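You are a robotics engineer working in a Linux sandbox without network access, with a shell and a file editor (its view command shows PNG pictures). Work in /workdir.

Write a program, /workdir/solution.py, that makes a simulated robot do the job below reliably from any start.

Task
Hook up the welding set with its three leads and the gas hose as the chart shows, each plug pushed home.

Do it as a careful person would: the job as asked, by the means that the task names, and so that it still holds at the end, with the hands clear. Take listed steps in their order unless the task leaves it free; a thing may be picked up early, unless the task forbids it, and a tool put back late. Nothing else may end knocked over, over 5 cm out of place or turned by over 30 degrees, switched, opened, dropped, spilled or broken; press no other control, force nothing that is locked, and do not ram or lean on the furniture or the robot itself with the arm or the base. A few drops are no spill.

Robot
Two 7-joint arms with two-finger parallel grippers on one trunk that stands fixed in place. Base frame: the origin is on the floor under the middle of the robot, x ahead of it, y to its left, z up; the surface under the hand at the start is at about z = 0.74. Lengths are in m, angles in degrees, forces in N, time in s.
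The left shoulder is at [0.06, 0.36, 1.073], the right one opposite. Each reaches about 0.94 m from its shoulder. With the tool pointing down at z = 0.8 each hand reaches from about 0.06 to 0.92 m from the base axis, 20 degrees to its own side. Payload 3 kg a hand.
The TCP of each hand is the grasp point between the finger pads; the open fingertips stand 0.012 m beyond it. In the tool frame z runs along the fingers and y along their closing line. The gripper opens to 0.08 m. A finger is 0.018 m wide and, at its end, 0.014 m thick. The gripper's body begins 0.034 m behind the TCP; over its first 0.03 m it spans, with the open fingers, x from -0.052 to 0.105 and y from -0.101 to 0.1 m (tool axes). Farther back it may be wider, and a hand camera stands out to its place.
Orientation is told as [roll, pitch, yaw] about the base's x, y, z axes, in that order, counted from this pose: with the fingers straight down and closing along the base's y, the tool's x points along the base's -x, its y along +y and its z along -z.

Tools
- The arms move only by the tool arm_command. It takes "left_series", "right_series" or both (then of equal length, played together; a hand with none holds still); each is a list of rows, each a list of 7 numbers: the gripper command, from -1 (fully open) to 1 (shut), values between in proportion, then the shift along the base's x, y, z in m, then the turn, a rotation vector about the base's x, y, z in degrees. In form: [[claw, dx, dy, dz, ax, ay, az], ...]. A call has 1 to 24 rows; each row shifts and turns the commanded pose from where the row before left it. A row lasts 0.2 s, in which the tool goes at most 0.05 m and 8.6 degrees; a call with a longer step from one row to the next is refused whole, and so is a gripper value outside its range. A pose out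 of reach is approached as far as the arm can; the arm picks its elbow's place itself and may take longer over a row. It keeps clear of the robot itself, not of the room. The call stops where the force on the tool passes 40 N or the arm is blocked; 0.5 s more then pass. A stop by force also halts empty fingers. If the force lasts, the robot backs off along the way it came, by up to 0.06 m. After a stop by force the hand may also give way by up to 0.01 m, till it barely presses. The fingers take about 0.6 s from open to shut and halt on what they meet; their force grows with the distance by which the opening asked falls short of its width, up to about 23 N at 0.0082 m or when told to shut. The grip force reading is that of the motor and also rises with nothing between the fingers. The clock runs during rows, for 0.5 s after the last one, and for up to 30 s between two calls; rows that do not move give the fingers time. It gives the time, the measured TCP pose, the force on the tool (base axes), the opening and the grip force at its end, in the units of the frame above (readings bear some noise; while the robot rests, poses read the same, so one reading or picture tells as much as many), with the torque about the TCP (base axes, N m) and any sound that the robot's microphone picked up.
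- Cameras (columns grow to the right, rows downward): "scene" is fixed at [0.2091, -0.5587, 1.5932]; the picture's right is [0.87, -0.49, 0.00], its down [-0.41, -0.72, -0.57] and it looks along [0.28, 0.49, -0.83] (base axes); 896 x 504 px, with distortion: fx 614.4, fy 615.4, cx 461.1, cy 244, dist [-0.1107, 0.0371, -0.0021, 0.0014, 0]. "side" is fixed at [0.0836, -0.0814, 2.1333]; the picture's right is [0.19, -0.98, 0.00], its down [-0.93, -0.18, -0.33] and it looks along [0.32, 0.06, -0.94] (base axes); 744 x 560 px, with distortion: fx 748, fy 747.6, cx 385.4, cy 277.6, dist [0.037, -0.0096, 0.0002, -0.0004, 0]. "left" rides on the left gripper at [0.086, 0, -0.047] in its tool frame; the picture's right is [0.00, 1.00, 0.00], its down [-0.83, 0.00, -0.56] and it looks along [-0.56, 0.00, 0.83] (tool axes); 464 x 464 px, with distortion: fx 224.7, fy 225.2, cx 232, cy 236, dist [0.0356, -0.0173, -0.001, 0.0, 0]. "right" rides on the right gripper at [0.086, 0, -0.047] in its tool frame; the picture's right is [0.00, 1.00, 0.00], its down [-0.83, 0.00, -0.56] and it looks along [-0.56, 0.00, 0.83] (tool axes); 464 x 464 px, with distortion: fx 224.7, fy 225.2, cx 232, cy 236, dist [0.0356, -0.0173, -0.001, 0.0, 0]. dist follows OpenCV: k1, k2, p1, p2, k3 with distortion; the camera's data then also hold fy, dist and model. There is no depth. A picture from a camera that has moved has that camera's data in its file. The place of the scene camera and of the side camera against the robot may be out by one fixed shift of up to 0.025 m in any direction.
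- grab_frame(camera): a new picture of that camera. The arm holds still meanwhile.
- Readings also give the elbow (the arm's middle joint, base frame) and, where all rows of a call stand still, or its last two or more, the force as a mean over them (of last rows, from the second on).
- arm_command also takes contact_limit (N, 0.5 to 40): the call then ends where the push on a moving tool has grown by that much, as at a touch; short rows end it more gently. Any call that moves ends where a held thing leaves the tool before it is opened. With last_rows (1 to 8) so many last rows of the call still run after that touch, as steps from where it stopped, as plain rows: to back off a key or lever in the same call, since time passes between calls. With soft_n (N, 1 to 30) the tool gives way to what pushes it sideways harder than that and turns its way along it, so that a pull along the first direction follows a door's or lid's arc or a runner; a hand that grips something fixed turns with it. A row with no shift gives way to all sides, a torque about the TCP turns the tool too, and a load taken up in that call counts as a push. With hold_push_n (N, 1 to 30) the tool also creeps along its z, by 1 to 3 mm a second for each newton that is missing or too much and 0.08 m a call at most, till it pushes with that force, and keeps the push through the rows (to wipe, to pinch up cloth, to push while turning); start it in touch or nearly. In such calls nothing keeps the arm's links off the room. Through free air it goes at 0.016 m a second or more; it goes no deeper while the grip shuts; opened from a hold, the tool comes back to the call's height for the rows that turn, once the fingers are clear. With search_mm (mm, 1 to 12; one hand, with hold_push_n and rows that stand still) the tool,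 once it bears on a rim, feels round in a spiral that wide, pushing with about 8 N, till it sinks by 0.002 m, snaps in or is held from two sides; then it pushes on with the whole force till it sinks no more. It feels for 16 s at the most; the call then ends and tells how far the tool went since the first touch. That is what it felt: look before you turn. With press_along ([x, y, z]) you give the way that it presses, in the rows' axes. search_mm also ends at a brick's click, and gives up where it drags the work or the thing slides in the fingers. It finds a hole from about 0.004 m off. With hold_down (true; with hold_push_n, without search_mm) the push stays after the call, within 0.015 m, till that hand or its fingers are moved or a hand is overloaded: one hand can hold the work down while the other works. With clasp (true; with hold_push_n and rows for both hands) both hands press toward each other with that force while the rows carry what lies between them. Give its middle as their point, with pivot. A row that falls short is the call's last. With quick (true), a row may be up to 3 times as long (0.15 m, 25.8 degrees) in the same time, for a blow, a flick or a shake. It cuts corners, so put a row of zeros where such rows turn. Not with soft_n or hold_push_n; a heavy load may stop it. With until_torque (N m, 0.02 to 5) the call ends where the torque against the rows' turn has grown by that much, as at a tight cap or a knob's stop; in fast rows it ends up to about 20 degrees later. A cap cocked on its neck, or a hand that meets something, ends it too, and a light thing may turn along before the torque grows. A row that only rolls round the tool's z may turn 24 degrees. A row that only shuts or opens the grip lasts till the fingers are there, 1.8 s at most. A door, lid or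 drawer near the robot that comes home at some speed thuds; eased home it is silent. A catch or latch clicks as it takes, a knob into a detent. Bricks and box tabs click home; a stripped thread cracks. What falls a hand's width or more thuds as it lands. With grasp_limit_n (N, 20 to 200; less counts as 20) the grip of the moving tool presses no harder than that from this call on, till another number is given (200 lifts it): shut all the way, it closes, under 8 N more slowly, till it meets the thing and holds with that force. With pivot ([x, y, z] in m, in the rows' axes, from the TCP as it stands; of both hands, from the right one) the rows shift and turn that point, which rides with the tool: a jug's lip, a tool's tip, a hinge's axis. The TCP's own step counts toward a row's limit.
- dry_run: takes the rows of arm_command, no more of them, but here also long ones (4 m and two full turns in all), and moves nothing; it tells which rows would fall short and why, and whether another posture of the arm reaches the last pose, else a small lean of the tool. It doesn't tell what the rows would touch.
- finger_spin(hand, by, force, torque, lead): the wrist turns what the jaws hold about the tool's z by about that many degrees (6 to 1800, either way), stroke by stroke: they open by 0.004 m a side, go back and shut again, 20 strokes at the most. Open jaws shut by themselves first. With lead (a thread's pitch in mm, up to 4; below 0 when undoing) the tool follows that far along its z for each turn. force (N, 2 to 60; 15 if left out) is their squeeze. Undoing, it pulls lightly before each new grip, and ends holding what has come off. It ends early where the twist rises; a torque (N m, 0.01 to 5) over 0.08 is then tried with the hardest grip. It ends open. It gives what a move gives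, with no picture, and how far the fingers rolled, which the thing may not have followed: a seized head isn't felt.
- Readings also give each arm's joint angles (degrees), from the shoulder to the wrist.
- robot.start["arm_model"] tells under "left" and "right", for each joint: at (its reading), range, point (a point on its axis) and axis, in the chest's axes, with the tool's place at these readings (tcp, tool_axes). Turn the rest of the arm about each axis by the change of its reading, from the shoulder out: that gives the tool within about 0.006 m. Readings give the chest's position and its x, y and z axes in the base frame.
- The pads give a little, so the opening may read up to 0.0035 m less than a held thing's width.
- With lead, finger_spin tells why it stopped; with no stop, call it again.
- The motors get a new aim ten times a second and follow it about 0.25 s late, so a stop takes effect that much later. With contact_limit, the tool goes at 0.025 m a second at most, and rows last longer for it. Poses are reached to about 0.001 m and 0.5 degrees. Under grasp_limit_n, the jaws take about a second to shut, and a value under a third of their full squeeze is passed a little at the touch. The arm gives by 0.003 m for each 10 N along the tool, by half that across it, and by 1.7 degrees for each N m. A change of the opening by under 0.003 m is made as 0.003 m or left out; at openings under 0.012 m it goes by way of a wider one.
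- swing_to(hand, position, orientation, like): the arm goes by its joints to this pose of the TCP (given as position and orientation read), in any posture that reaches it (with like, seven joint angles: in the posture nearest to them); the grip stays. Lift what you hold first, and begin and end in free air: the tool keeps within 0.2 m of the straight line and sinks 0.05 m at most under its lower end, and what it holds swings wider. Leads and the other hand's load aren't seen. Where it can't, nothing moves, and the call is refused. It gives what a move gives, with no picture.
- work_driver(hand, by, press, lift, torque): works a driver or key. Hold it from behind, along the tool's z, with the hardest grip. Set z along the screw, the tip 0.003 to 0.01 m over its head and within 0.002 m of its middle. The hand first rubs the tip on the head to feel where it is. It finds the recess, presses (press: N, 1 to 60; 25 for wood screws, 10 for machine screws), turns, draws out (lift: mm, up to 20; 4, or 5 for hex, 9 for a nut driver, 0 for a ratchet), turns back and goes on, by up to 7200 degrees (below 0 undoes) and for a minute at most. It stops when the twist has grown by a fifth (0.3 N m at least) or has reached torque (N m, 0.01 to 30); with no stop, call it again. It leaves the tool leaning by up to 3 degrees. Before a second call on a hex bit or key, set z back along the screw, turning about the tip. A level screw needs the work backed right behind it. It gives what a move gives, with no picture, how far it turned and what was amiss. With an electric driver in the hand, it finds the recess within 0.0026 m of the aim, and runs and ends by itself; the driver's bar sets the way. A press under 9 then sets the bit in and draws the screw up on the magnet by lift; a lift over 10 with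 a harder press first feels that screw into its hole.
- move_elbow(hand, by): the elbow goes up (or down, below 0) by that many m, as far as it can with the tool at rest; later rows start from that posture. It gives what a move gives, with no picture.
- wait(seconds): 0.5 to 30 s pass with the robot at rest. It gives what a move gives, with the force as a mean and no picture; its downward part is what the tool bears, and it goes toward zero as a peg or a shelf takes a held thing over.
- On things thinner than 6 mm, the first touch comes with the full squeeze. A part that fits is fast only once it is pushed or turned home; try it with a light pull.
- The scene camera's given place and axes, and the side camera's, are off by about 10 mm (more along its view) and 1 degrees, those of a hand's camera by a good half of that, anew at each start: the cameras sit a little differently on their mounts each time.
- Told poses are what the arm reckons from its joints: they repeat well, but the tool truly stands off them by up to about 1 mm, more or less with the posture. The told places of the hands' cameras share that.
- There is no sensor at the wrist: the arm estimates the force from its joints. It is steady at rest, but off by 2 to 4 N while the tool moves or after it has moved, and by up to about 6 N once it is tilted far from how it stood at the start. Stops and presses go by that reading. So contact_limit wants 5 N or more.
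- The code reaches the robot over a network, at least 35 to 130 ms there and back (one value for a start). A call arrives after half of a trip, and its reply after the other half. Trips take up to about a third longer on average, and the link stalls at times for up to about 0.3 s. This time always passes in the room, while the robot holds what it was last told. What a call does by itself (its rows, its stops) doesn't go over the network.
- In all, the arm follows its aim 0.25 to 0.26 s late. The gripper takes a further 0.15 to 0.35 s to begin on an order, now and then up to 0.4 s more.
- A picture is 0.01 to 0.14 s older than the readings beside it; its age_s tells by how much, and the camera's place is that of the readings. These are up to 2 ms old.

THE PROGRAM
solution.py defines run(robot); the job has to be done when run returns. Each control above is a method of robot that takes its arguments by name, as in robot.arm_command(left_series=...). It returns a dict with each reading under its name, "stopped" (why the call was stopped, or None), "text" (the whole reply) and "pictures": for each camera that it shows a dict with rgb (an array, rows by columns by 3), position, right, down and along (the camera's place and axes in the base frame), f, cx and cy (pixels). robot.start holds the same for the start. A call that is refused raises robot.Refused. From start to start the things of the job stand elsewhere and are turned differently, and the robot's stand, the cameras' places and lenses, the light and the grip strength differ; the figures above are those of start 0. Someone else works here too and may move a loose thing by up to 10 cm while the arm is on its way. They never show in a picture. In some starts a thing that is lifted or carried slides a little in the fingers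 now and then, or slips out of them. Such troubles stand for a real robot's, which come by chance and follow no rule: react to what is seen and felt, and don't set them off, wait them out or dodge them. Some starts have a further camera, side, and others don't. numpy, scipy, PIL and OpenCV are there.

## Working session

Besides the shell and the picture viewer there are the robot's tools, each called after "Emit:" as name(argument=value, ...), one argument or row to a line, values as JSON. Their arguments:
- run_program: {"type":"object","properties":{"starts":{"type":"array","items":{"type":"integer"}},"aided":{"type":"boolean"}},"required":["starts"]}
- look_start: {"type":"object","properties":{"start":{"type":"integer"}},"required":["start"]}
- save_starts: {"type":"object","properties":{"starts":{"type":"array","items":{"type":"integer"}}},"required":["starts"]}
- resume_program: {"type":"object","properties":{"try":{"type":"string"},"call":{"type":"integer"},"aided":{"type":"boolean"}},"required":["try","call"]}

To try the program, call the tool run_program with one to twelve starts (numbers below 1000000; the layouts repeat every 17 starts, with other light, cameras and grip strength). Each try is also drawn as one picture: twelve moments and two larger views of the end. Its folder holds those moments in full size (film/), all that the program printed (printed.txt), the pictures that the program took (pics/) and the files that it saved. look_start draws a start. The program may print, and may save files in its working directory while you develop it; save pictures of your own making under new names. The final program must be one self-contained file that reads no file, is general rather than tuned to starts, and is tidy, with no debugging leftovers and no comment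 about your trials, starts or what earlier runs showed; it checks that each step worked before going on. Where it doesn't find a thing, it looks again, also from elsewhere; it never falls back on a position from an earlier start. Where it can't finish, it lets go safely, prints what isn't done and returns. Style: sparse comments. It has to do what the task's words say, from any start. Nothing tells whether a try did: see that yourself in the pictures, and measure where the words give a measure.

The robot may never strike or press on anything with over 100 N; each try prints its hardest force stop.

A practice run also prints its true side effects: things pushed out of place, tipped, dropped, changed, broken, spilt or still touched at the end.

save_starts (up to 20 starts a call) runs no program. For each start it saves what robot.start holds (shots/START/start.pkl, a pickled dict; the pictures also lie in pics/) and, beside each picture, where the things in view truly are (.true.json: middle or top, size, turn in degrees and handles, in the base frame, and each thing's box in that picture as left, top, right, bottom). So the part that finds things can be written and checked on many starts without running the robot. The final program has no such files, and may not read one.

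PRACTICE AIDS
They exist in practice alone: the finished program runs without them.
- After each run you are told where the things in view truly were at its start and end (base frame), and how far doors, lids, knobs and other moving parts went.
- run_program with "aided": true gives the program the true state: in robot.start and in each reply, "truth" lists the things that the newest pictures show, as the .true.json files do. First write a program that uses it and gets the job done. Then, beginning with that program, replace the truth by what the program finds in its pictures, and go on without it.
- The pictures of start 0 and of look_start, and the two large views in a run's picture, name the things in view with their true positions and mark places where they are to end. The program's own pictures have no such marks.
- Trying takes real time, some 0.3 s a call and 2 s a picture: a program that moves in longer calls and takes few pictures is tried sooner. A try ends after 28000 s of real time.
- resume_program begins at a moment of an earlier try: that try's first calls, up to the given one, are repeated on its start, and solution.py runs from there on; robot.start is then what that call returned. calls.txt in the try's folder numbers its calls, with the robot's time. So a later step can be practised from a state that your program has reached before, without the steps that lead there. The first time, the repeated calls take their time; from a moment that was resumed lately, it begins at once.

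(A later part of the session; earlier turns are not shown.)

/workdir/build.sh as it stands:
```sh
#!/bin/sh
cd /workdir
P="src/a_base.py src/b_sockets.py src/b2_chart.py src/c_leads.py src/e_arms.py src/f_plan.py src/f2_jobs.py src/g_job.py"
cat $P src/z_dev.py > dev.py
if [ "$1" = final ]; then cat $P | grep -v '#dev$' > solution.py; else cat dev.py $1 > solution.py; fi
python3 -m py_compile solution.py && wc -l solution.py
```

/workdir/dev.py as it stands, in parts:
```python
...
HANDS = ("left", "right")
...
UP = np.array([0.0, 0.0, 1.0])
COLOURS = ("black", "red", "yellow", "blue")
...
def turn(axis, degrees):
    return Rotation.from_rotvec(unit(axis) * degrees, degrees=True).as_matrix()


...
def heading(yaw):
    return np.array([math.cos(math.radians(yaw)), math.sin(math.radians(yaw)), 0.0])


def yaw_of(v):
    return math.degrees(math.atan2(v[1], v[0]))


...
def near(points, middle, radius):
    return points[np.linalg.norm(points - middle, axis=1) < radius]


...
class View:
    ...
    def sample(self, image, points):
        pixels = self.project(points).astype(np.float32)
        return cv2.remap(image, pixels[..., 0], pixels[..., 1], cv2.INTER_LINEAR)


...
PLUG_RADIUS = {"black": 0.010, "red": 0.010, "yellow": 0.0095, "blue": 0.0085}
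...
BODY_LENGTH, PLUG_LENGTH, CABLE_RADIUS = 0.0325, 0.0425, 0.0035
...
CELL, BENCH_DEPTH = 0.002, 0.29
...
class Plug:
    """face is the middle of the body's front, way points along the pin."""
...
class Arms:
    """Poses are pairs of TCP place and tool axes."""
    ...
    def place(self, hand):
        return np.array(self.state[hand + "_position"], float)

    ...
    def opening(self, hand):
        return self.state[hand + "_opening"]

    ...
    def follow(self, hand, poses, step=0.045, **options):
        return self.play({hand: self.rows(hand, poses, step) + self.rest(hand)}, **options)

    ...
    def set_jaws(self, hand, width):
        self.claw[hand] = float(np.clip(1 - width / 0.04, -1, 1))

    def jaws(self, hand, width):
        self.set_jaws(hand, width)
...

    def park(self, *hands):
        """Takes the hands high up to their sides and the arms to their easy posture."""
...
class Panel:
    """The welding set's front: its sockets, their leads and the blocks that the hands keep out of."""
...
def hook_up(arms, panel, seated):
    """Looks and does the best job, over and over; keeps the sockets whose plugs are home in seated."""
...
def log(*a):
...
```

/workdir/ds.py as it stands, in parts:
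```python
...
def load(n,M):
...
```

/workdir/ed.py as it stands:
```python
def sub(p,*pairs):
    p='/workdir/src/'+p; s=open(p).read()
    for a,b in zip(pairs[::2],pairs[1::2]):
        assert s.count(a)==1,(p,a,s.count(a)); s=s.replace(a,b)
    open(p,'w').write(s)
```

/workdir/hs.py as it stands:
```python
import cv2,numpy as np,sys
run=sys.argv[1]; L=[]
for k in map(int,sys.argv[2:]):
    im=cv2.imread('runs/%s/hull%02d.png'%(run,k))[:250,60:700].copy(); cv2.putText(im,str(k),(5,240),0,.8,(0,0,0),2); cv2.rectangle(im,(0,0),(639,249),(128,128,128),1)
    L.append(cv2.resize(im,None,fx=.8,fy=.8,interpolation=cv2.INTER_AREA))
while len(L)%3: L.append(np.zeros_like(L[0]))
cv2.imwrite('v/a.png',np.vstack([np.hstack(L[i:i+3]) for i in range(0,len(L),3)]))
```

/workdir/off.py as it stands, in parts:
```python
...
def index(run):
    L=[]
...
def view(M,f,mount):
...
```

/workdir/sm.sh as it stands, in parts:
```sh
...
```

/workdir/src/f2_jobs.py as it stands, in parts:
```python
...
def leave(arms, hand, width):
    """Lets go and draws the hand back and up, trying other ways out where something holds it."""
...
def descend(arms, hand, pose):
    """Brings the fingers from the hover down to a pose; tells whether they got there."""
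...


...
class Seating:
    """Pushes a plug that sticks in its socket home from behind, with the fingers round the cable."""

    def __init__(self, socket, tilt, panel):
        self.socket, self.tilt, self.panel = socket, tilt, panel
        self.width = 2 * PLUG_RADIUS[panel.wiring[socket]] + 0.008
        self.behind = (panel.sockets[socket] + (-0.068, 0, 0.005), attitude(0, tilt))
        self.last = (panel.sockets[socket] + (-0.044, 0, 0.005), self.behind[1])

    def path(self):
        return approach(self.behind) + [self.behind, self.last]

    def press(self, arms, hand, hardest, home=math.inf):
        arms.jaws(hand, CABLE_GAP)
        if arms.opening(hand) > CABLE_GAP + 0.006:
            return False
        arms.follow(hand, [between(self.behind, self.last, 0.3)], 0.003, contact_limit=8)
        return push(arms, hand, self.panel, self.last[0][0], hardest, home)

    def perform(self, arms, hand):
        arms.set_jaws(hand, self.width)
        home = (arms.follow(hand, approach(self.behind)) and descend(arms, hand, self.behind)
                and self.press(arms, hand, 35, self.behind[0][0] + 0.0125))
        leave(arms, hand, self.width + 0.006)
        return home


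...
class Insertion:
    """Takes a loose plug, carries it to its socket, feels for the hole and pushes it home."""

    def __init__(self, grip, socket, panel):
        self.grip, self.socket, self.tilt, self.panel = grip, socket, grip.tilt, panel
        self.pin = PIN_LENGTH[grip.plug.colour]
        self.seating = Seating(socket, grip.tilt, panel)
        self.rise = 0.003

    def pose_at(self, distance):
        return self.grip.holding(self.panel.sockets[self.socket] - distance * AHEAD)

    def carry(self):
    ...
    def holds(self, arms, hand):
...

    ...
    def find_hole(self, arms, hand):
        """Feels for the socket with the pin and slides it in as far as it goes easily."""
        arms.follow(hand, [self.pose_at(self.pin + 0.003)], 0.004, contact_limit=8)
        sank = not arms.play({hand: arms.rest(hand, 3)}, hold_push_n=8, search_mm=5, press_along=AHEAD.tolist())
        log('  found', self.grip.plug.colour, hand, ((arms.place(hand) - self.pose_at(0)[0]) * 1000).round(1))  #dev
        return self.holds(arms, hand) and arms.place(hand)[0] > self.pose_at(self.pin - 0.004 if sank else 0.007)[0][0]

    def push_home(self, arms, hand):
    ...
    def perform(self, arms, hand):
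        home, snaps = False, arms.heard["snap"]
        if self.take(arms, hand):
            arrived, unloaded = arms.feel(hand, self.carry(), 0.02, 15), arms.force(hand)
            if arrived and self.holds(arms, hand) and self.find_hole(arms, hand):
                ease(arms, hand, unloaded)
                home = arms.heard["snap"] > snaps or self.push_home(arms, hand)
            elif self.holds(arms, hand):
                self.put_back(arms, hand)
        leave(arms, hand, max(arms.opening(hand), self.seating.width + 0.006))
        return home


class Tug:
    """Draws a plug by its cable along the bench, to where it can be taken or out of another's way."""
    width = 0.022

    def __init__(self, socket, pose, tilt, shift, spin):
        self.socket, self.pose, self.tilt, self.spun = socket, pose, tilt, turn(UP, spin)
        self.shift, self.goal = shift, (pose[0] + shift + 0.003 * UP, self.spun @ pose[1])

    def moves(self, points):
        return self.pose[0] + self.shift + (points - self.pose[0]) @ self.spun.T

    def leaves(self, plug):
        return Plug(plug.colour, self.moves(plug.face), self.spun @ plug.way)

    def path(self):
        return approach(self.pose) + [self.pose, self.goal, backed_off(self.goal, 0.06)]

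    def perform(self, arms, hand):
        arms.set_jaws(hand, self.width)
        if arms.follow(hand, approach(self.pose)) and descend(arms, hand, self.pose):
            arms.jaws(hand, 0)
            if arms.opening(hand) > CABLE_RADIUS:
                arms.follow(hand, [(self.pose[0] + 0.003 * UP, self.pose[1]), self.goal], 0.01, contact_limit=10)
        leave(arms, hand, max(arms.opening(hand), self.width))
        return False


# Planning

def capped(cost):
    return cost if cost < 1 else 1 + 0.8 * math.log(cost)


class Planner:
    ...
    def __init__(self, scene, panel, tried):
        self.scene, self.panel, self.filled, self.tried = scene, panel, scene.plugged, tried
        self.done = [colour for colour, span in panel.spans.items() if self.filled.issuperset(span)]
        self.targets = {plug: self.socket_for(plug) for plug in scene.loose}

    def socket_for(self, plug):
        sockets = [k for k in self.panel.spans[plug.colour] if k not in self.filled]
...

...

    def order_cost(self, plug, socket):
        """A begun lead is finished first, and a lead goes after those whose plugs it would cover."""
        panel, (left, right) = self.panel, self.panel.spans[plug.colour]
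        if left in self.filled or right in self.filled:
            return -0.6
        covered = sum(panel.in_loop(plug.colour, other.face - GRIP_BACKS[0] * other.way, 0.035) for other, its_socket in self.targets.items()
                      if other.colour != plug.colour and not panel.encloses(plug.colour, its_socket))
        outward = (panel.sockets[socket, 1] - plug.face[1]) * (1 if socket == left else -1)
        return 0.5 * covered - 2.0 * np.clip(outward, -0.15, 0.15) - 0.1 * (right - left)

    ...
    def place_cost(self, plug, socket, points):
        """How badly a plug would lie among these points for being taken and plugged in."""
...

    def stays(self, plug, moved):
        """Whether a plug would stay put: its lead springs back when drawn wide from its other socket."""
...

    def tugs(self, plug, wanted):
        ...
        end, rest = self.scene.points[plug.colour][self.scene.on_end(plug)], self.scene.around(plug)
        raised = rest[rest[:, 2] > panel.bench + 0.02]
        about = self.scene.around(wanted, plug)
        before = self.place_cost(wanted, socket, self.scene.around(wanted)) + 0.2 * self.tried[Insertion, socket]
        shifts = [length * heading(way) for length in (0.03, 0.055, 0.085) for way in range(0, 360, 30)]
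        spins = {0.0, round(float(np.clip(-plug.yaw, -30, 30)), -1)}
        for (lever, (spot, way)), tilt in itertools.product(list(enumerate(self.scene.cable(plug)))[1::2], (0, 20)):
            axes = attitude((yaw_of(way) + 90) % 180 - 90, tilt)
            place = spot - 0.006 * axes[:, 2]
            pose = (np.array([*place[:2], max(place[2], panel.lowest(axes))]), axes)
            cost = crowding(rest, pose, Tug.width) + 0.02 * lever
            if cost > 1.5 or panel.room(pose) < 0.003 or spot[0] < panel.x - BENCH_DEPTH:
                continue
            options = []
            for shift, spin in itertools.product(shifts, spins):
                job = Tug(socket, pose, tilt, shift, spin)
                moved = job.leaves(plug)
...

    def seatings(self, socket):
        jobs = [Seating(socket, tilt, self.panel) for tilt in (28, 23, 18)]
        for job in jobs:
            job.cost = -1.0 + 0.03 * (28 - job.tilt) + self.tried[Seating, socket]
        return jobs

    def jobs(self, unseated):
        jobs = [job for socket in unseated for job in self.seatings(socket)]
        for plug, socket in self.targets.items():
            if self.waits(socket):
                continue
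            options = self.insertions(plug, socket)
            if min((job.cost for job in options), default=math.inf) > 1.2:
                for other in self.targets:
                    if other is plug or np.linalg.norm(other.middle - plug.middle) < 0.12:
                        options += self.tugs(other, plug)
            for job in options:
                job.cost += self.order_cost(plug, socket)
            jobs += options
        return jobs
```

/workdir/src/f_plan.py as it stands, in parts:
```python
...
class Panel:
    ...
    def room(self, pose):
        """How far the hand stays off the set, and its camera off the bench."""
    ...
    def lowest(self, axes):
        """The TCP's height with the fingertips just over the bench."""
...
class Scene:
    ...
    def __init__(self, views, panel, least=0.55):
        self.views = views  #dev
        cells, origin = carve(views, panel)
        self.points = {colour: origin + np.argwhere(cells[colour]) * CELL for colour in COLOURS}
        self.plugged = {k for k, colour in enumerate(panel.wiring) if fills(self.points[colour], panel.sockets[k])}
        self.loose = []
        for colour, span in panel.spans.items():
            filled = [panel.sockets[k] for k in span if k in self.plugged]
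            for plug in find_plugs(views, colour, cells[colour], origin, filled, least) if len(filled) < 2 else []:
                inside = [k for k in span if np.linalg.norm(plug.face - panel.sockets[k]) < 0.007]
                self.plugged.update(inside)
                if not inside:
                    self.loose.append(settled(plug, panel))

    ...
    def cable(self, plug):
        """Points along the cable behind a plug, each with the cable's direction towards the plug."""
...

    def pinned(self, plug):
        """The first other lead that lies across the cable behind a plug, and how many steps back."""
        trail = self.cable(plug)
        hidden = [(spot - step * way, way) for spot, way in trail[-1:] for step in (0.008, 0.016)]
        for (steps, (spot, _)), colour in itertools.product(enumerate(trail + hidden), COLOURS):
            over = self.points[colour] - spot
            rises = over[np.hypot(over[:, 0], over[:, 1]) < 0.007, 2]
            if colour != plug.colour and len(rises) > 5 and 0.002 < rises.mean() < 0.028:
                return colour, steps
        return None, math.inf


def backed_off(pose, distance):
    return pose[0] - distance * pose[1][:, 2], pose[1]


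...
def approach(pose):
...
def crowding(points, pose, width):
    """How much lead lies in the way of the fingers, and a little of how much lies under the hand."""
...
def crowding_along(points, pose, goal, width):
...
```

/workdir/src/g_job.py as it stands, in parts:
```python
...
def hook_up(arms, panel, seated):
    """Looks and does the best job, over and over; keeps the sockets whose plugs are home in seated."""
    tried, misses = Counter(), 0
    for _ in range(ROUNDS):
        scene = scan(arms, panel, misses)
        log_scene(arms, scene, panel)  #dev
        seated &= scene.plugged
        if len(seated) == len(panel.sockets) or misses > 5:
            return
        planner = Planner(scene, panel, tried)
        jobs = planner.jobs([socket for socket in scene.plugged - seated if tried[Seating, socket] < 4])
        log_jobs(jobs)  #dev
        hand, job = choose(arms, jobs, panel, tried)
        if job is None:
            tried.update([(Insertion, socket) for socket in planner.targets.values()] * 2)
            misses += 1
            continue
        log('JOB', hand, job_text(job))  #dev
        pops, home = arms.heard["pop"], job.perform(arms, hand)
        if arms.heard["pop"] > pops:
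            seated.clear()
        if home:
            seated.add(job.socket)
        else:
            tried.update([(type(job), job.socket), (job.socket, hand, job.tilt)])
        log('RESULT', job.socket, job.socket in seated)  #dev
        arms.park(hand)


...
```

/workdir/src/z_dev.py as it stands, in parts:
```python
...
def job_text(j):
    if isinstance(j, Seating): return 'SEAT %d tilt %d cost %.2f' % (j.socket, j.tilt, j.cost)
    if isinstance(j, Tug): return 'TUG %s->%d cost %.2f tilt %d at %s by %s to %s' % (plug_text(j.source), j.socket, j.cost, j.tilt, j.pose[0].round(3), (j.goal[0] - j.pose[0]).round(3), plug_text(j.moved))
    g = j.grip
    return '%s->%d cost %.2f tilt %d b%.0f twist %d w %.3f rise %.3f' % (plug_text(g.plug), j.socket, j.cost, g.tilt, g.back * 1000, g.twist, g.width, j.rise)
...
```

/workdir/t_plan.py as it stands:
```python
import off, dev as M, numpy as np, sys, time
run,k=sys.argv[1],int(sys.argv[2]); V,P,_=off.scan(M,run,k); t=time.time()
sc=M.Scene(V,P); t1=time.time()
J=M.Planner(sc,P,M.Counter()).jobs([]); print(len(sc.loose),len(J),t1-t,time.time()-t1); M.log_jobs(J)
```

```bash
cd /workdir && python3 - <<'E'
from ed import sub
s=open('src/f_plan.py').read()
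a=s.index('    def pinned(self, plug):'); b=s.index('def backed_off')
s=s[:a]+'''    def pinned(self, plug):
        """The first other lead that hides the cable behind a plug, and how many steps back."""
        trail = self.cable(plug) or [(plug.face - PLUG_LENGTH * plug.way, plug.way)]
        spots = [spot for spot, _ in trail] + [trail[-1][0] - step * trail[-1][1] for step in (0.008, 0.016)]
        seen = sum(view.sample(view.leads, np.array([spots]))[0] for view in self.views)
        hidden = np.argwhere(seen > 0.25 * (seen.sum(1, keepdims=True) + 1))
        return next(((COLOURS[k], steps) for steps, k in hidden if COLOURS[k] != plug.colour), (None, math.inf))


'''+s[b:]
s=s.replace("self.views = views  #dev","self.views = views")
open('src/f_plan.py','w').write(s)
sub('f2_jobs.py',
"""        self.targets = {plug: self.socket_for(plug) for plug in scene.loose}
""","""        self.targets = {plug: self.socket_for(plug) for plug in scene.loose}
        self.pins = {plug: scene.pinned(plug) for plug in scene.loose}
""",
'''    def order_cost(self, plug, socket):''','''    def twist_cost(self, plug):
        """Of two leads that are twisted round each other, the end that lies on top goes first."""
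        for upper, lower in itertools.permutations(self.pins, 2):
            (on_upper, far), (on_lower, close) = self.pins[upper], self.pins[lower]
            if (on_upper, on_lower) == (lower.colour, upper.colour) and far > close and plug.colour in (on_upper, on_lower):
                return 0.0 if plug is upper else 3.0
        return 0.0

    def order_cost(self, plug, socket):''',
"job.cost += self.order_cost(plug, socket)","job.cost += self.order_cost(plug, socket) + self.twist_cost(plug)",
# search verdict
"""        return self.holds(arms, hand) and arms.place(hand)[0] > self.pose_at(self.pin - 0.004 if sank else 0.007)[0][0]
""","""        short = self.pose_at(0)[0][0] - arms.place(hand)[0]
        return self.holds(arms, hand) and -0.002 < short < (self.pin - 0.004 if sank else 0.007)
""",
"""            if arrived and self.holds(arms, hand) and self.find_hole(arms, hand):
""","""            if arrived and self.holds(arms, hand) and self.find_hole(arms, hand) or arms.heard["snap"] > snaps:
""")
s=open('src/f2_jobs.py').read()
a=s.index('class Tug:'); b=s.index('# Planning')
s=s[:a]+'''class Tug:
    """Draws a plug by its cable to where it can be taken or out of another's way; lifts it off what it hangs on."""
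    width = 0.022

    def __init__(self, socket, plug, pose, tilt, shift, spin, panel):
        self.socket, self.pose, self.tilt, self.shift, self.spun = socket, pose, tilt, shift, turn(UP, spin)
        self.manner = (socket, plug.colour, round(yaw_of(shift) / 60) % 6)
        rest = panel.bench + PLUG_RADIUS[plug.colour]
        self.moved = Plug(plug.colour, np.array([*self.moves(plug.face)[:2], rest]), heading(plug.yaw + spin))
        hangs = plug.middle[2] > rest + 0.008
        lift, axes = (0.03 if hangs else 0.003) * UP, self.spun @ pose[1]
        self.drawn = [(pose[0] + lift, pose[1]), (pose[0] + lift + shift, axes)]
        if hangs:
            self.drawn.append((np.array([*(pose[0] + shift)[:2], panel.lowest(axes) + 0.012]), axes))

    def moves(self, points):
        return self.pose[0] + self.shift + (points - self.pose[0]) @ self.spun.T

    def path(self):
        return approach(self.pose) + [self.pose] + self.drawn + [backed_off(self.drawn[-1], 0.06)]

    def perform(self, arms, hand):
        arms.set_jaws(hand, self.width)
        if arms.follow(hand, approach(self.pose)) and descend(arms, hand, self.pose):
            arms.jaws(hand, 0)
            if arms.opening(hand) > CABLE_RADIUS:
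                arms.follow(hand, self.drawn, 0.01, contact_limit=10)
        leave(arms, hand, max(arms.opening(hand), self.width))
        return False


'''+s[b:]
a=s.index("            place = spot - 0.006 * axes[:, 2]"); b=s.index("    def seatings(self")
s=s[:a]+'''            place = spot - 0.009 * axes[:, 2]
            pose = (np.array([*place[:2], max(place[2], panel.lowest(axes))]), axes)
            cost = crowding(rest, pose, Tug.width) + 0.02 * lever
            if cost > 4 or panel.room(pose) < 0.003 or spot[0] < panel.x - BENCH_DEPTH:
                continue
            options = []
            for shift, spin in itertools.product(shifts, spins):
                job = Tug(socket, plug, pose, tilt, shift, spin, panel)
                job.source = plug  #dev
                moved, way_gone = job.moved, (job.moved.middle - plug.middle) * (1, 1, 0)
                if panel.room(job.drawn[-1]) < 0.003 or moved.face[0] < panel.x - 0.22:
                    continue
                after = own = self.place_cost(moved, self.targets[plug], rest)
                if plug is not wanted:
                    after = self.place_cost(wanted, socket, np.concatenate([about, job.moves(end)]))
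                futile = after > before - 0.3 or not self.stays(plug, moved)
                swept = sum(len(near(rest, plug.middle + share * way_gone, 0.015)) for share in (0.4, 0.7))
                job.cost = (0.9 + cost + after + 0.4 * own * (plug is not wanted) + 2.5 * futile
                            + 0.4 * self.tried[Tug, socket] + 0.6 * self.tried[job.manner]
                            + capped(swept / 300) + 1.2 * lever * abs(np.cross(way_gone, way)[2])
                            + crowding_along(raised, *job.drawn[:2], 0.012))
                options.append(job)
            jobs += sorted(options, key=lambda job: job.cost)[:2]
        return jobs

'''+s[b:]
s=s.replace('''    """Pushes a plug that sticks in its socket home from behind, with the fingers round the cable."""

''','''    """Pushes a plug that sticks in its socket home from behind, with the fingers round the cable."""
    manner = None

''').replace('''    """Takes a loose plug, carries it to its socket, feels for the hole and pushes it home."""

''','''    """Takes a loose plug, carries it to its socket, feels for the hole and pushes it home."""
    manner = None

''')
open('src/f2_jobs.py','w').write(s)
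sub('g_job.py',"tried.update([(type(job), job.socket), (job.socket, hand, job.tilt)])","tried.update([(type(job), job.socket), (job.socket, hand, job.tilt), job.manner])")
sub('z_dev.py',"(j.goal[0] - j.pose[0]).round(3)","(j.drawn[-1][0] - j.pose[0]).round(3)")
E
./build.sh; for a in "031_start67 24" "031_start67 4" "031_start54 4" "031_start54 10" "031_start67 8"; do python3 t_plan.py $a | sed -E 's/ +/ /g; s/ q[0-9.]+//g; s/twist.*//' | cut -c1-180; done
```

```text
1209 solution.py
1 14 1.9275035858154297 0.841057300567627
 opt TUG yellow [ 0.6545 -0.1407 0.7509] y19 p-36.8->4 cost 1.63 tilt 20 at [ 0.591 -0.159 0.804] by [-0.042 0.074 -0.035] to yellow [ 0.6144 -0.0899 0.7509] y-1 p0.0
4 54 2.589752435684204 0.277998685836792
 opt yellow [ 0.6358 -0.222 0.7509] y2 p0.0->4 cost 0.43 tilt 28 b28 
 opt yellow [ 0.6319 -0.1153 0.7509] y-0 p0.0->3 cost 3.30 tilt 28 b28 
 opt blue [ 0.5929 -0.3751 0.7499] y-28 p0.0->7 cost 3.44 tilt 28 b28 
 opt blue [ 0.6443 -0.2855 0.7499] y-29 p0.0->6 cost 3.60 tilt 28 b28 
4 148 1.9671661853790283 8.285090923309326
 opt TUG yellow [ 0.5368 -0.1259 0.7505] y7 p0.0->4 cost 2.45 tilt 20 at [ 0.472 -0.136 0.759] by [-0.048 0.027 0.003] to yellow [ 0.4892 -0.0984 0.7505] y7 p0.0
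 opt yellow [ 0.5368 -0.1259 0.7505] y7 p0.0->4 cost 2.51 tilt 28 b28 
 opt blue [ 0.5506 -0.2695 0.7495] y-20 p0.0->7 cost 2.83 tilt 28 b28 
 opt blue [ 0.5839 -0.1831 0.7495] y-24 p0.0->6 cost 3.09 tilt 28 b28 
 opt TUG yellow [ 0.5219 -0.0224 0.7505] y7 p0.0->3 cost 4.09 tilt 20 at [ 0.437 -0.033 0.757] by [0.015 0.026 0.003] to yellow [0.5369 0.0036 0.7505] y7 p0.0
 opt yellow [ 0.5219 -0.0224 0.7505] y7 p0.0->3 cost 5.83 tilt 28 b28 
 opt TUG blue [ 0.5839 -0.1831 0.7495] y-24 p0.0->4 cost 5.91 tilt 0 at [ 0.527 -0.158 0.758] by [-0.015 -0.026 0.003] to blue [ 0.5741 -0.188 0.7495] y-4 p0.0
 opt TUG yellow [ 0.5219 -0.0224 0.7505] y7 p0.0->4 cost 6.20 tilt 20 at [ 0.437 -0.033 0.757] by [0.015 0.026 0.003] to yellow [0.5369 0.0036 0.7505] y7 p0.0
 opt TUG yellow [ 0.5368 -0.1259 0.7505] y7 p0.0->3 cost 10.28 tilt 20 at [ 0.472 -0.136 0.759] by [-0.048 0.027 0.003] to yellow [ 0.4892 -0.0984 0.7505] y7 p0.0
1 31 1.6998977661132812 1.0478544235229492
 opt TUG yellow [ 0.5042 -0.0212 0.7685] y80 p-20.8->4 cost 1.79 tilt 0 at [ 0.487 -0.114 0.815] by [ 0. 0.03 -0.049] to yellow [ 0.5481 -0.0124 0.7505] y50 p0.0
 opt yellow [ 0.5042 -0.0212 0.7685] y80 p-20.8->4 cost 1.81 tilt 28 b28 
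2 33 2.207085371017456 0.7289185523986816
 opt yellow [ 0.6444 -0.2076 0.7509] y1 p-7.1->4 cost 1.54 tilt 28 b37 
 opt TUG yellow [ 0.6444 -0.2076 0.7509] y1 p-7.1->4 cost 2.96 tilt 0 at [ 0.582 -0.21 0.766] by [-0.026 0.015 0.003] to yellow [ 0.6185 -0.1926 0.7509] y1 p0.0
 opt blue [ 0.6595 -0.2584 0.7499] y-36 p0.0->6 cost 6.82 tilt 23 b33 
 opt TUG yellow [ 0.6444 -0.2076 0.7509] y1 p-7.1->6 cost 9.25 tilt 0 at [ 0.582 -0.21 0.766] by [-0.026 0.015 0.003] to yellow [ 0.6185 -0.1926 0.7509] y1 p0.0
```

```bash
cd /workdir && tail -3 runs/031_start67/calls.txt; awk '$0 ~ / 110[0-9]\./' runs/031_start67/calls.txt | head -8; cat > /tmp/x.py <<'E'

def resume(robot, run, k=0):
    d=pickle.load(open('/workdir/runs/%s/scan%02d.pkl'%(run,k),'rb')); A=Arms(robot); A.mount=d['mount']
    return A,Panel(d['sockets'],d['wiring'])
def run(robot):
    arms,panel=resume(robot,'031_start67'); seated={0,1,2,3,5,6,7}
    arms.park(*HANDS); hook_up(arms,panel,seated); log('END',sorted(seated)); print(sorted(seated))
E
./build.sh /tmp/x.py
```

```text
757 1279.7 s grab_frame
758 1279.9 s grab_frame
759 1284.1 s arm_command
617 1101.3 s arm_command
618 1105.7 s arm_command
619 1109.1 s arm_command
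620 1109.2 s grab_frame
621 1109.3 s grab_frame
1216 solution.py
```

Emit:
resume_program(
  try="031_start67",
  call=618,
)

```text
start 67: the program ran to its end; ended at 1317 s after 126 calls; force stops 1, the hardest at 50 N; side effects: none; picture: runs/032_start67/film.png
truly, at the start (base frame, m): black lead middle [0.516, 0.191, 0.746]; black plug middle [0.624, 0.25, 0.75], turned -87.0 degrees; black plug middle [0.63, 0.146, 0.75], turned -87.0 degrees; red lead middle [0.535, 0.02, 0.746]; red plug middle [0.647, 0.07, 0.75], turned -91.0 degrees; red plug middle [0.645, -0.034, 0.75], turned -91.0 degrees; yellow lead middle [0.509, -0.172, 0.746]; yellow plug middle [0.616, -0.114, 0.75], turned -88.0 degrees; yellow plug middle [0.62, -0.221, 0.751], turned -87.0 degrees; blue hose middle [0.51, -0.271, 0.747]; blue plug middle [0.634, -0.279, 0.748], turned -118.0 degrees; blue plug middle [0.583, -0.37, 0.748], turned -118.0 degrees
truly, at the end (base frame, m): black lead middle [0.551, 0.194, 0.779]; black plug middle [0.659, 0.255, 0.789], turned -90.0 degrees; black plug middle [0.661, 0.133, 0.79], turned -91.0 degrees; red lead middle [0.566, -0.051, 0.775]; red plug middle [0.66, 0.069, 0.79], turned -88.0 degrees; red plug middle [0.661, -0.169, 0.79], turned -92.0 degrees; yellow lead middle [0.553, -0.048, 0.773]; yellow plug middle [0.659, 0.007, 0.789], turned -91.0 degrees; yellow plug middle [0.659, -0.107, 0.791], turned -89.0 degrees; blue hose middle [0.551, -0.295, 0.777]; blue plug middle [0.66, -0.233, 0.79], turned -90.0 degrees; blue plug middle [0.662, -0.355, 0.79], turned -90.0 degrees; job card middle [0.21, 0.67, 0.96], turned 0.0 degrees; long rib middle [0.62, -0.524, 0.769], turned 0.0 degrees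; square tube leg middle [0.445, -0.765, 0.795], turned -90.0 degrees; long apron middle [0.62, -0.558, 0.769], turned 0.0 degrees
[0, 1, 2, 3, 4, 5, 6, 7]
```

```bash
cd /workdir && ./sm.sh 032 190; grep -B8 -A6 "passed its limit" runs/032_start67/log.txt | cut -c1-200; python3 hs.py 032_start67 0 1 2
```

```text
== runs/032_start67
- right TUG yellow [ 0.6613 -0.1398 0.7509] y27 p-41.9 q0.61->4 cost 1.42 tilt 0 at [ 0.607 -0.164 0.807] by [-0.042 0.074 -0.04 ] to yellow [ 0.6238 -0.0966 0.7509] y-3 q0.00
- right yellow [ 0.6032 -0.0807 0.7509] y47 p-29.5 q0.72->4 cost -0.13 tilt 28 b37 twist -10 f[-2.6 1.8 3.8] BEHIND SLIP
+ left SEAT 4 tilt 28 cost -1.00
END [0, 1, 2, 3, 4, 5, 6, 7]
     t1132.3 r [ 0.6069 -0.1641  0.8327] [0.0, 0.0, 11.6] F [-1.6, 0.7, 0.8] o 0.0224 0.0  
     t1134.3 r [ 0.6073 -0.1649  0.8075] [-0.2, -0.2, 11.4] F [-0.3, 0.6, 2.0] o 0.0224 0.1  
     t1136.1 r [ 0.6073 -0.1648  0.8076] [-0.2, -0.2, 11.4] F [-0.6, 1.5, 2.1] o 0.005 35.0  
     t1142.7 r [ 0.5643 -0.0922  0.8024] [-0.1, 0.1, -18.6] F [-2.1, -0.3, 1.4] o 0.005 34.9  
     t1144.9 r [ 0.5644 -0.0917  0.7673] [-0.1, 0.1, -18.6] F [0.1, -2.4, 3.5] o 0.005 35.0  
     t1146.5 r [ 0.5645 -0.0917  0.7669] [-0.1, 0.1, -18.6] F [-1.0, -1.7, 1.8] o 0.022 0.1  
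     t1150.9 r [ 0.5642 -0.092   0.8562] [-0.1, 0.1, -18.6] F [-0.4, -0.9, -1.2] o 0.022 0.1  
RESULT 4 False
     t1156.0 r [ 0.5133 -0.1825  0.9697] [1.1, -0.8, -13.5] F [-1.2, -0.6, 0.9] o 0.075 0.1 stopped in row 5 (right hand): the force on the tool passed its limit at 50 N (the readings are 
SCAN 1 t 1173.7 plugged [0, 1, 2, 3, 5, 6, 7]
   loose yellow [ 0.6032 -0.0807  0.7509] y47 p-29.5 q0.72
   opt yellow [ 0.6032 -0.0807  0.7509] y47 p-29.5 q0.72->4 cost -0.13 tilt 28 b37 twist -10 w 0.045 rise 0.003
   dry right []
   dry right []
JOB right yellow [ 0.6032 -0.0807  0.7509] y47 p-29.5 q0.72->4 cost -0.13 tilt 28 b37 twist -10 w 0.045 rise 0.003
```

View /workdir/v/a.png

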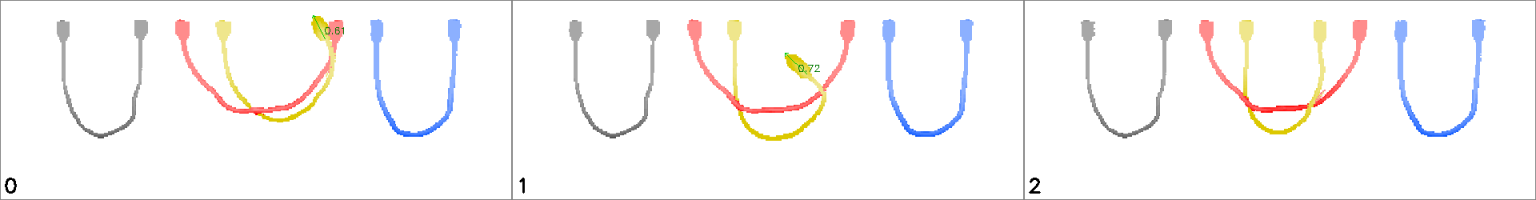

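```bash
cd /workdir && ls && cat build.sh && wc -l src/*
```

```text
__pycache__
an.sh
build.sh
cam.py
dev.py
ds.py
ed.py
hs.py
lg.sh
lib0.py
mont.py
off.py
old
pics
runs
shots
sm.sh
solution.py
src
st.py
st2.py
start0
t_all.py
t_ba.py
t_ba2.py
t_chart.py
t_close.py
t_col.py
t_cross.py
t_lead.py
t_ortho.py
t_pin.py
t_plan.py
t_sock.py
t_sv.py
t_tug.py
t_tune.py
t_v.py
t_zoom.py
util.py
v
#!/bin/sh
cd /workdir
P="src/a_base.py src/b_sockets.py src/b2_chart.py src/c_leads.py src/e_arms.py src/f_plan.py src/f2_jobs.py src/g_job.py"
cat $P src/z_dev.py > dev.py
if [ "$1" = final ]; then cat $P | grep -v '#dev$' > solution.py; else cat dev.py $1 > solution.py; fi
python3 -m py_compile solution.py && wc -l solution.py
   94 src/a_base.py
   27 src/b2_chart.py
  109 src/b_sockets.py
  187 src/c_leads.py
   39 src/d_kin.py
  109 src/e_arms.py
  343 src/f2_jobs.py
  142 src/f_plan.py
  148 src/g_job.py
   13 src/x_1.py
   12 src/x_2.py
   22 src/x_exp.py
   36 src/x_survey.py
   50 src/z_dev.py
 1331 total
```

```bash
cd /workdir && cat src/a_base.py src/e_arms.py
```

```text
"""Hooks up the welding set: both plugs of each lead go into the sockets that the chart gives them."""
import itertools
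import math
from collections import Counter

import cv2
import numpy as np
from scipy import ndimage
from scipy.optimize import least_squares
from scipy.signal import find_peaks
from scipy.spatial.transform import Rotation

HANDS = ("left", "right")
SIDE = {"left": 1.0, "right": -1.0}
OTHER = {"left": "right", "right": "left"}
DOWN = np.diag([-1.0, 1.0, -1.0])
UP = np.array([0.0, 0.0, 1.0])
COLOURS = ("black", "red", "yellow", "blue")
TABLE_Z = 0.74
SOCKET_RISE = 0.05


def unit(v):
    return np.asarray(v, float) / np.linalg.norm(v)


def turn(axis, degrees):
    return Rotation.from_rotvec(unit(axis) * degrees, degrees=True).as_matrix()


def twist_between(axes, goal_axes):
    return Rotation.from_matrix(goal_axes @ axes.T).as_rotvec(degrees=True)


def attitude(yaw=0.0, tilt=0.0, lean=0.0):
    """Tool axes: fingers tilted ahead by tilt, hand leaning to the left by lean, all turned by yaw."""
    return turn(UP, yaw) @ turn((1, 0, 0), -lean) @ turn((0, 1, 0), -tilt) @ DOWN


def heading(yaw):
    return np.array([math.cos(math.radians(yaw)), math.sin(math.radians(yaw)), 0.0])


def yaw_of(v):
    return math.degrees(math.atan2(v[1], v[0]))


def ramp(value, low, high):
    return np.clip((value - low) / (high - low), 0, 1)


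def near(points, middle, radius):
    return points[np.linalg.norm(points - middle, axis=1) < radius]


def grid(xs, ys, zs):
    return np.stack(np.meshgrid(xs, ys, zs, indexing="ij"), -1)


class View:
    """An undistorted picture with its camera; mount is the camera's offset (shift, turn) in its own axes."""

    def __init__(self, picture, hand, mount):
        self.hand = hand
        self.focal = picture["f"]
        self.lens = np.array([[picture["f"], 0, picture["cx"]], [0, picture.get("fy", picture["f"]), picture["cy"]], [0, 0, 1]])
        rgb = np.ascontiguousarray(picture["rgb"])
        self.size = rgb.shape[1::-1]
        maps = cv2.initUndistortRectifyMap(self.lens, np.array(picture.get("dist", np.zeros(5)), float), None,
                                           self.lens, self.size, cv2.CV_32FC1)
        self.rgb = cv2.remap(rgb, *maps, cv2.INTER_CUBIC, borderMode=cv2.BORDER_REPLICATE)
        self.told_place = np.array(picture["position"], float)
        u, _, vt = np.linalg.svd(np.array([picture["right"], picture["down"], picture["along"]], float).T)
        self.told_axes = u @ vt
        self.remount(mount)

    def remount(self, mount):
        self.place = self.told_place + self.told_axes @ mount[:3]
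        self.axes = self.told_axes @ Rotation.from_rotvec(mount[3:]).as_matrix()

    def project(self, points):
        q = (np.asarray(points, float) - self.place) @ (self.axes @ self.lens.T)
        return np.where(q[..., 2:] > 1e-3, q[..., :2] / np.maximum(q[..., 2:], 1e-3), -1e3)

    def rays(self):
        cols, rows = np.meshgrid(np.arange(self.size[0]), np.arange(self.size[1]))
        return np.stack([cols, rows, np.ones_like(cols)], -1) @ (self.axes @ np.linalg.inv(self.lens)).T

    def shows(self, pixels, margin=0):
        return ((pixels >= margin) & (pixels <= np.array(self.size) - 1 - margin)).all(-1)

    def sample(self, image, points):
        pixels = self.project(points).astype(np.float32)
        return cv2.remap(image, pixels[..., 0], pixels[..., 1], cv2.INTER_LINEAR)


# Arms

PARK = np.array([0.38, 0.5, 1.12])
PARK_POSTURE = [-23, -35, 0, 150, 0, 65, -23]


class Arms:
    """Poses are pairs of TCP place and tool axes."""

    def __init__(self, robot):
        self.robot = robot
        self.state = dict(robot.start)
        self.claw = {hand: -1.0 for hand in HANDS}
        self.mount = {hand: np.zeros(6) for hand in HANDS}
        self.heard = Counter()

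    def call(self, name, **arguments):
        reply = getattr(self.robot, name)(**arguments)
        self.state.update(reply)
        sounds = [line for line in reply["text"].splitlines() if "heard" in line]
        self.heard.update(sound for sound in ("snap", "pop") for line in sounds if sound in line)
        log_call(self, name, arguments, reply)  #dev
        return reply

    def place(self, hand):
        return np.array(self.state[hand + "_position"], float)

    def axes(self, hand):
        return Rotation.from_euler("xyz", self.state[hand + "_orientation"], degrees=True).as_matrix() @ DOWN

    def force(self, hand):
        return np.array(self.state[hand + "_ft_force"], float)

    def opening(self, hand):
        return self.state[hand + "_opening"]

    def squeeze(self, hand):
        return self.state[hand + "_finger_force"]

    def at(self, hand, pose, shift=0.003, twist=2.0):
        return (np.linalg.norm(self.place(hand) - pose[0]) < shift
                and np.linalg.norm(twist_between(self.axes(hand), pose[1])) < twist)

    def rows(self, hand, poses, step):
        rows, place, axes = [], self.place(hand), self.axes(hand)
        for goal, goal_axes in poses:
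            shift, twist = np.asarray(goal, float) - place, twist_between(axes, goal_axes)
            count = max(1, math.ceil(np.linalg.norm(shift) / step), math.ceil(np.linalg.norm(twist) / (180 * step)))
            rows += [[self.claw[hand], *(shift / count).tolist(), *(twist / count).tolist()]] * count
            place, axes = np.asarray(goal, float), goal_axes
        return rows

    def rest(self, hand, count=1):
        return [[self.claw[hand]] + [0.0] * 6] * count

    def play(self, series, **options):
        """Plays rows for one hand or both; tells whether they ran to their end."""
        length = max(len(rows) for rows in series.values())
        series = {hand + "_series": rows + self.rest(hand, length - len(rows)) for hand, rows in series.items()}
        for first in range(0, length, 24):
            if self.call("arm_command", **{name: rows[first:first + 24] for name, rows in series.items()}, **options)["stopped"]:
                return False
        return True

    def follow(self, hand, poses, step=0.045, **options):
        return self.play({hand: self.rows(hand, poses, step) + self.rest(hand)}, **options)

    def feel(self, hand, poses, step, limit):
        """Moves until something pushes back; tells whether the hand got to the last pose."""
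        if self.follow(hand, poses, step, contact_limit=limit) and not self.at(hand, poses[-1], 0.002, 1.0):
            self.follow(hand, poses[-1:], 0.004)
        return self.at(hand, poses[-1])

    def nudge(self, hand, shift, step):
        return self.follow(hand, [(self.place(hand) + shift, self.axes(hand))], step)

    def move_both(self, poses):
        return self.play({hand: self.rows(hand, [pose], 0.045) + self.rest(hand) for hand, pose in poses.items()})

    def reaches(self, hand, poses):
        reply = self.robot.dry_run(**{hand + "_series": self.rows(hand, poses, 5.0)})
        log('   dry', hand, [v for k, v in reply.items() if 'short' in k])  #dev
        return not any("fall short" in key for key in reply)

    def set_jaws(self, hand, width):
        self.claw[hand] = float(np.clip(1 - width / 0.04, -1, 1))

    def jaws(self, hand, width):
        self.set_jaws(hand, width)
        self.play({hand: self.rest(hand, 4)})

    def park(self, *hands):
        """Takes the hands high up to their sides and the arms to their easy posture."""
        poses = {hand: (PARK * (1, SIDE[hand], 1), DOWN) for hand in hands}
        for hand in hands:
            self.set_jaws(hand, 0.08)
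        self.move_both(poses)
        for hand in hands:
            off = np.abs(np.array(self.state[hand + "_joint angles"]) - PARK_POSTURE).max()
            if off > 20 or not self.at(hand, poses[hand], 0.01, 5.0):
                try:
                    self.call("swing_to", hand=hand, position=poses[hand][0].tolist(), orientation=[0, 0, 0], like=PARK_POSTURE)
                except self.robot.Refused:
                    pass

    def look(self, hand):
        return View(self.robot.grab_frame(camera=hand)["pictures"][hand], hand, self.mount[hand])
```

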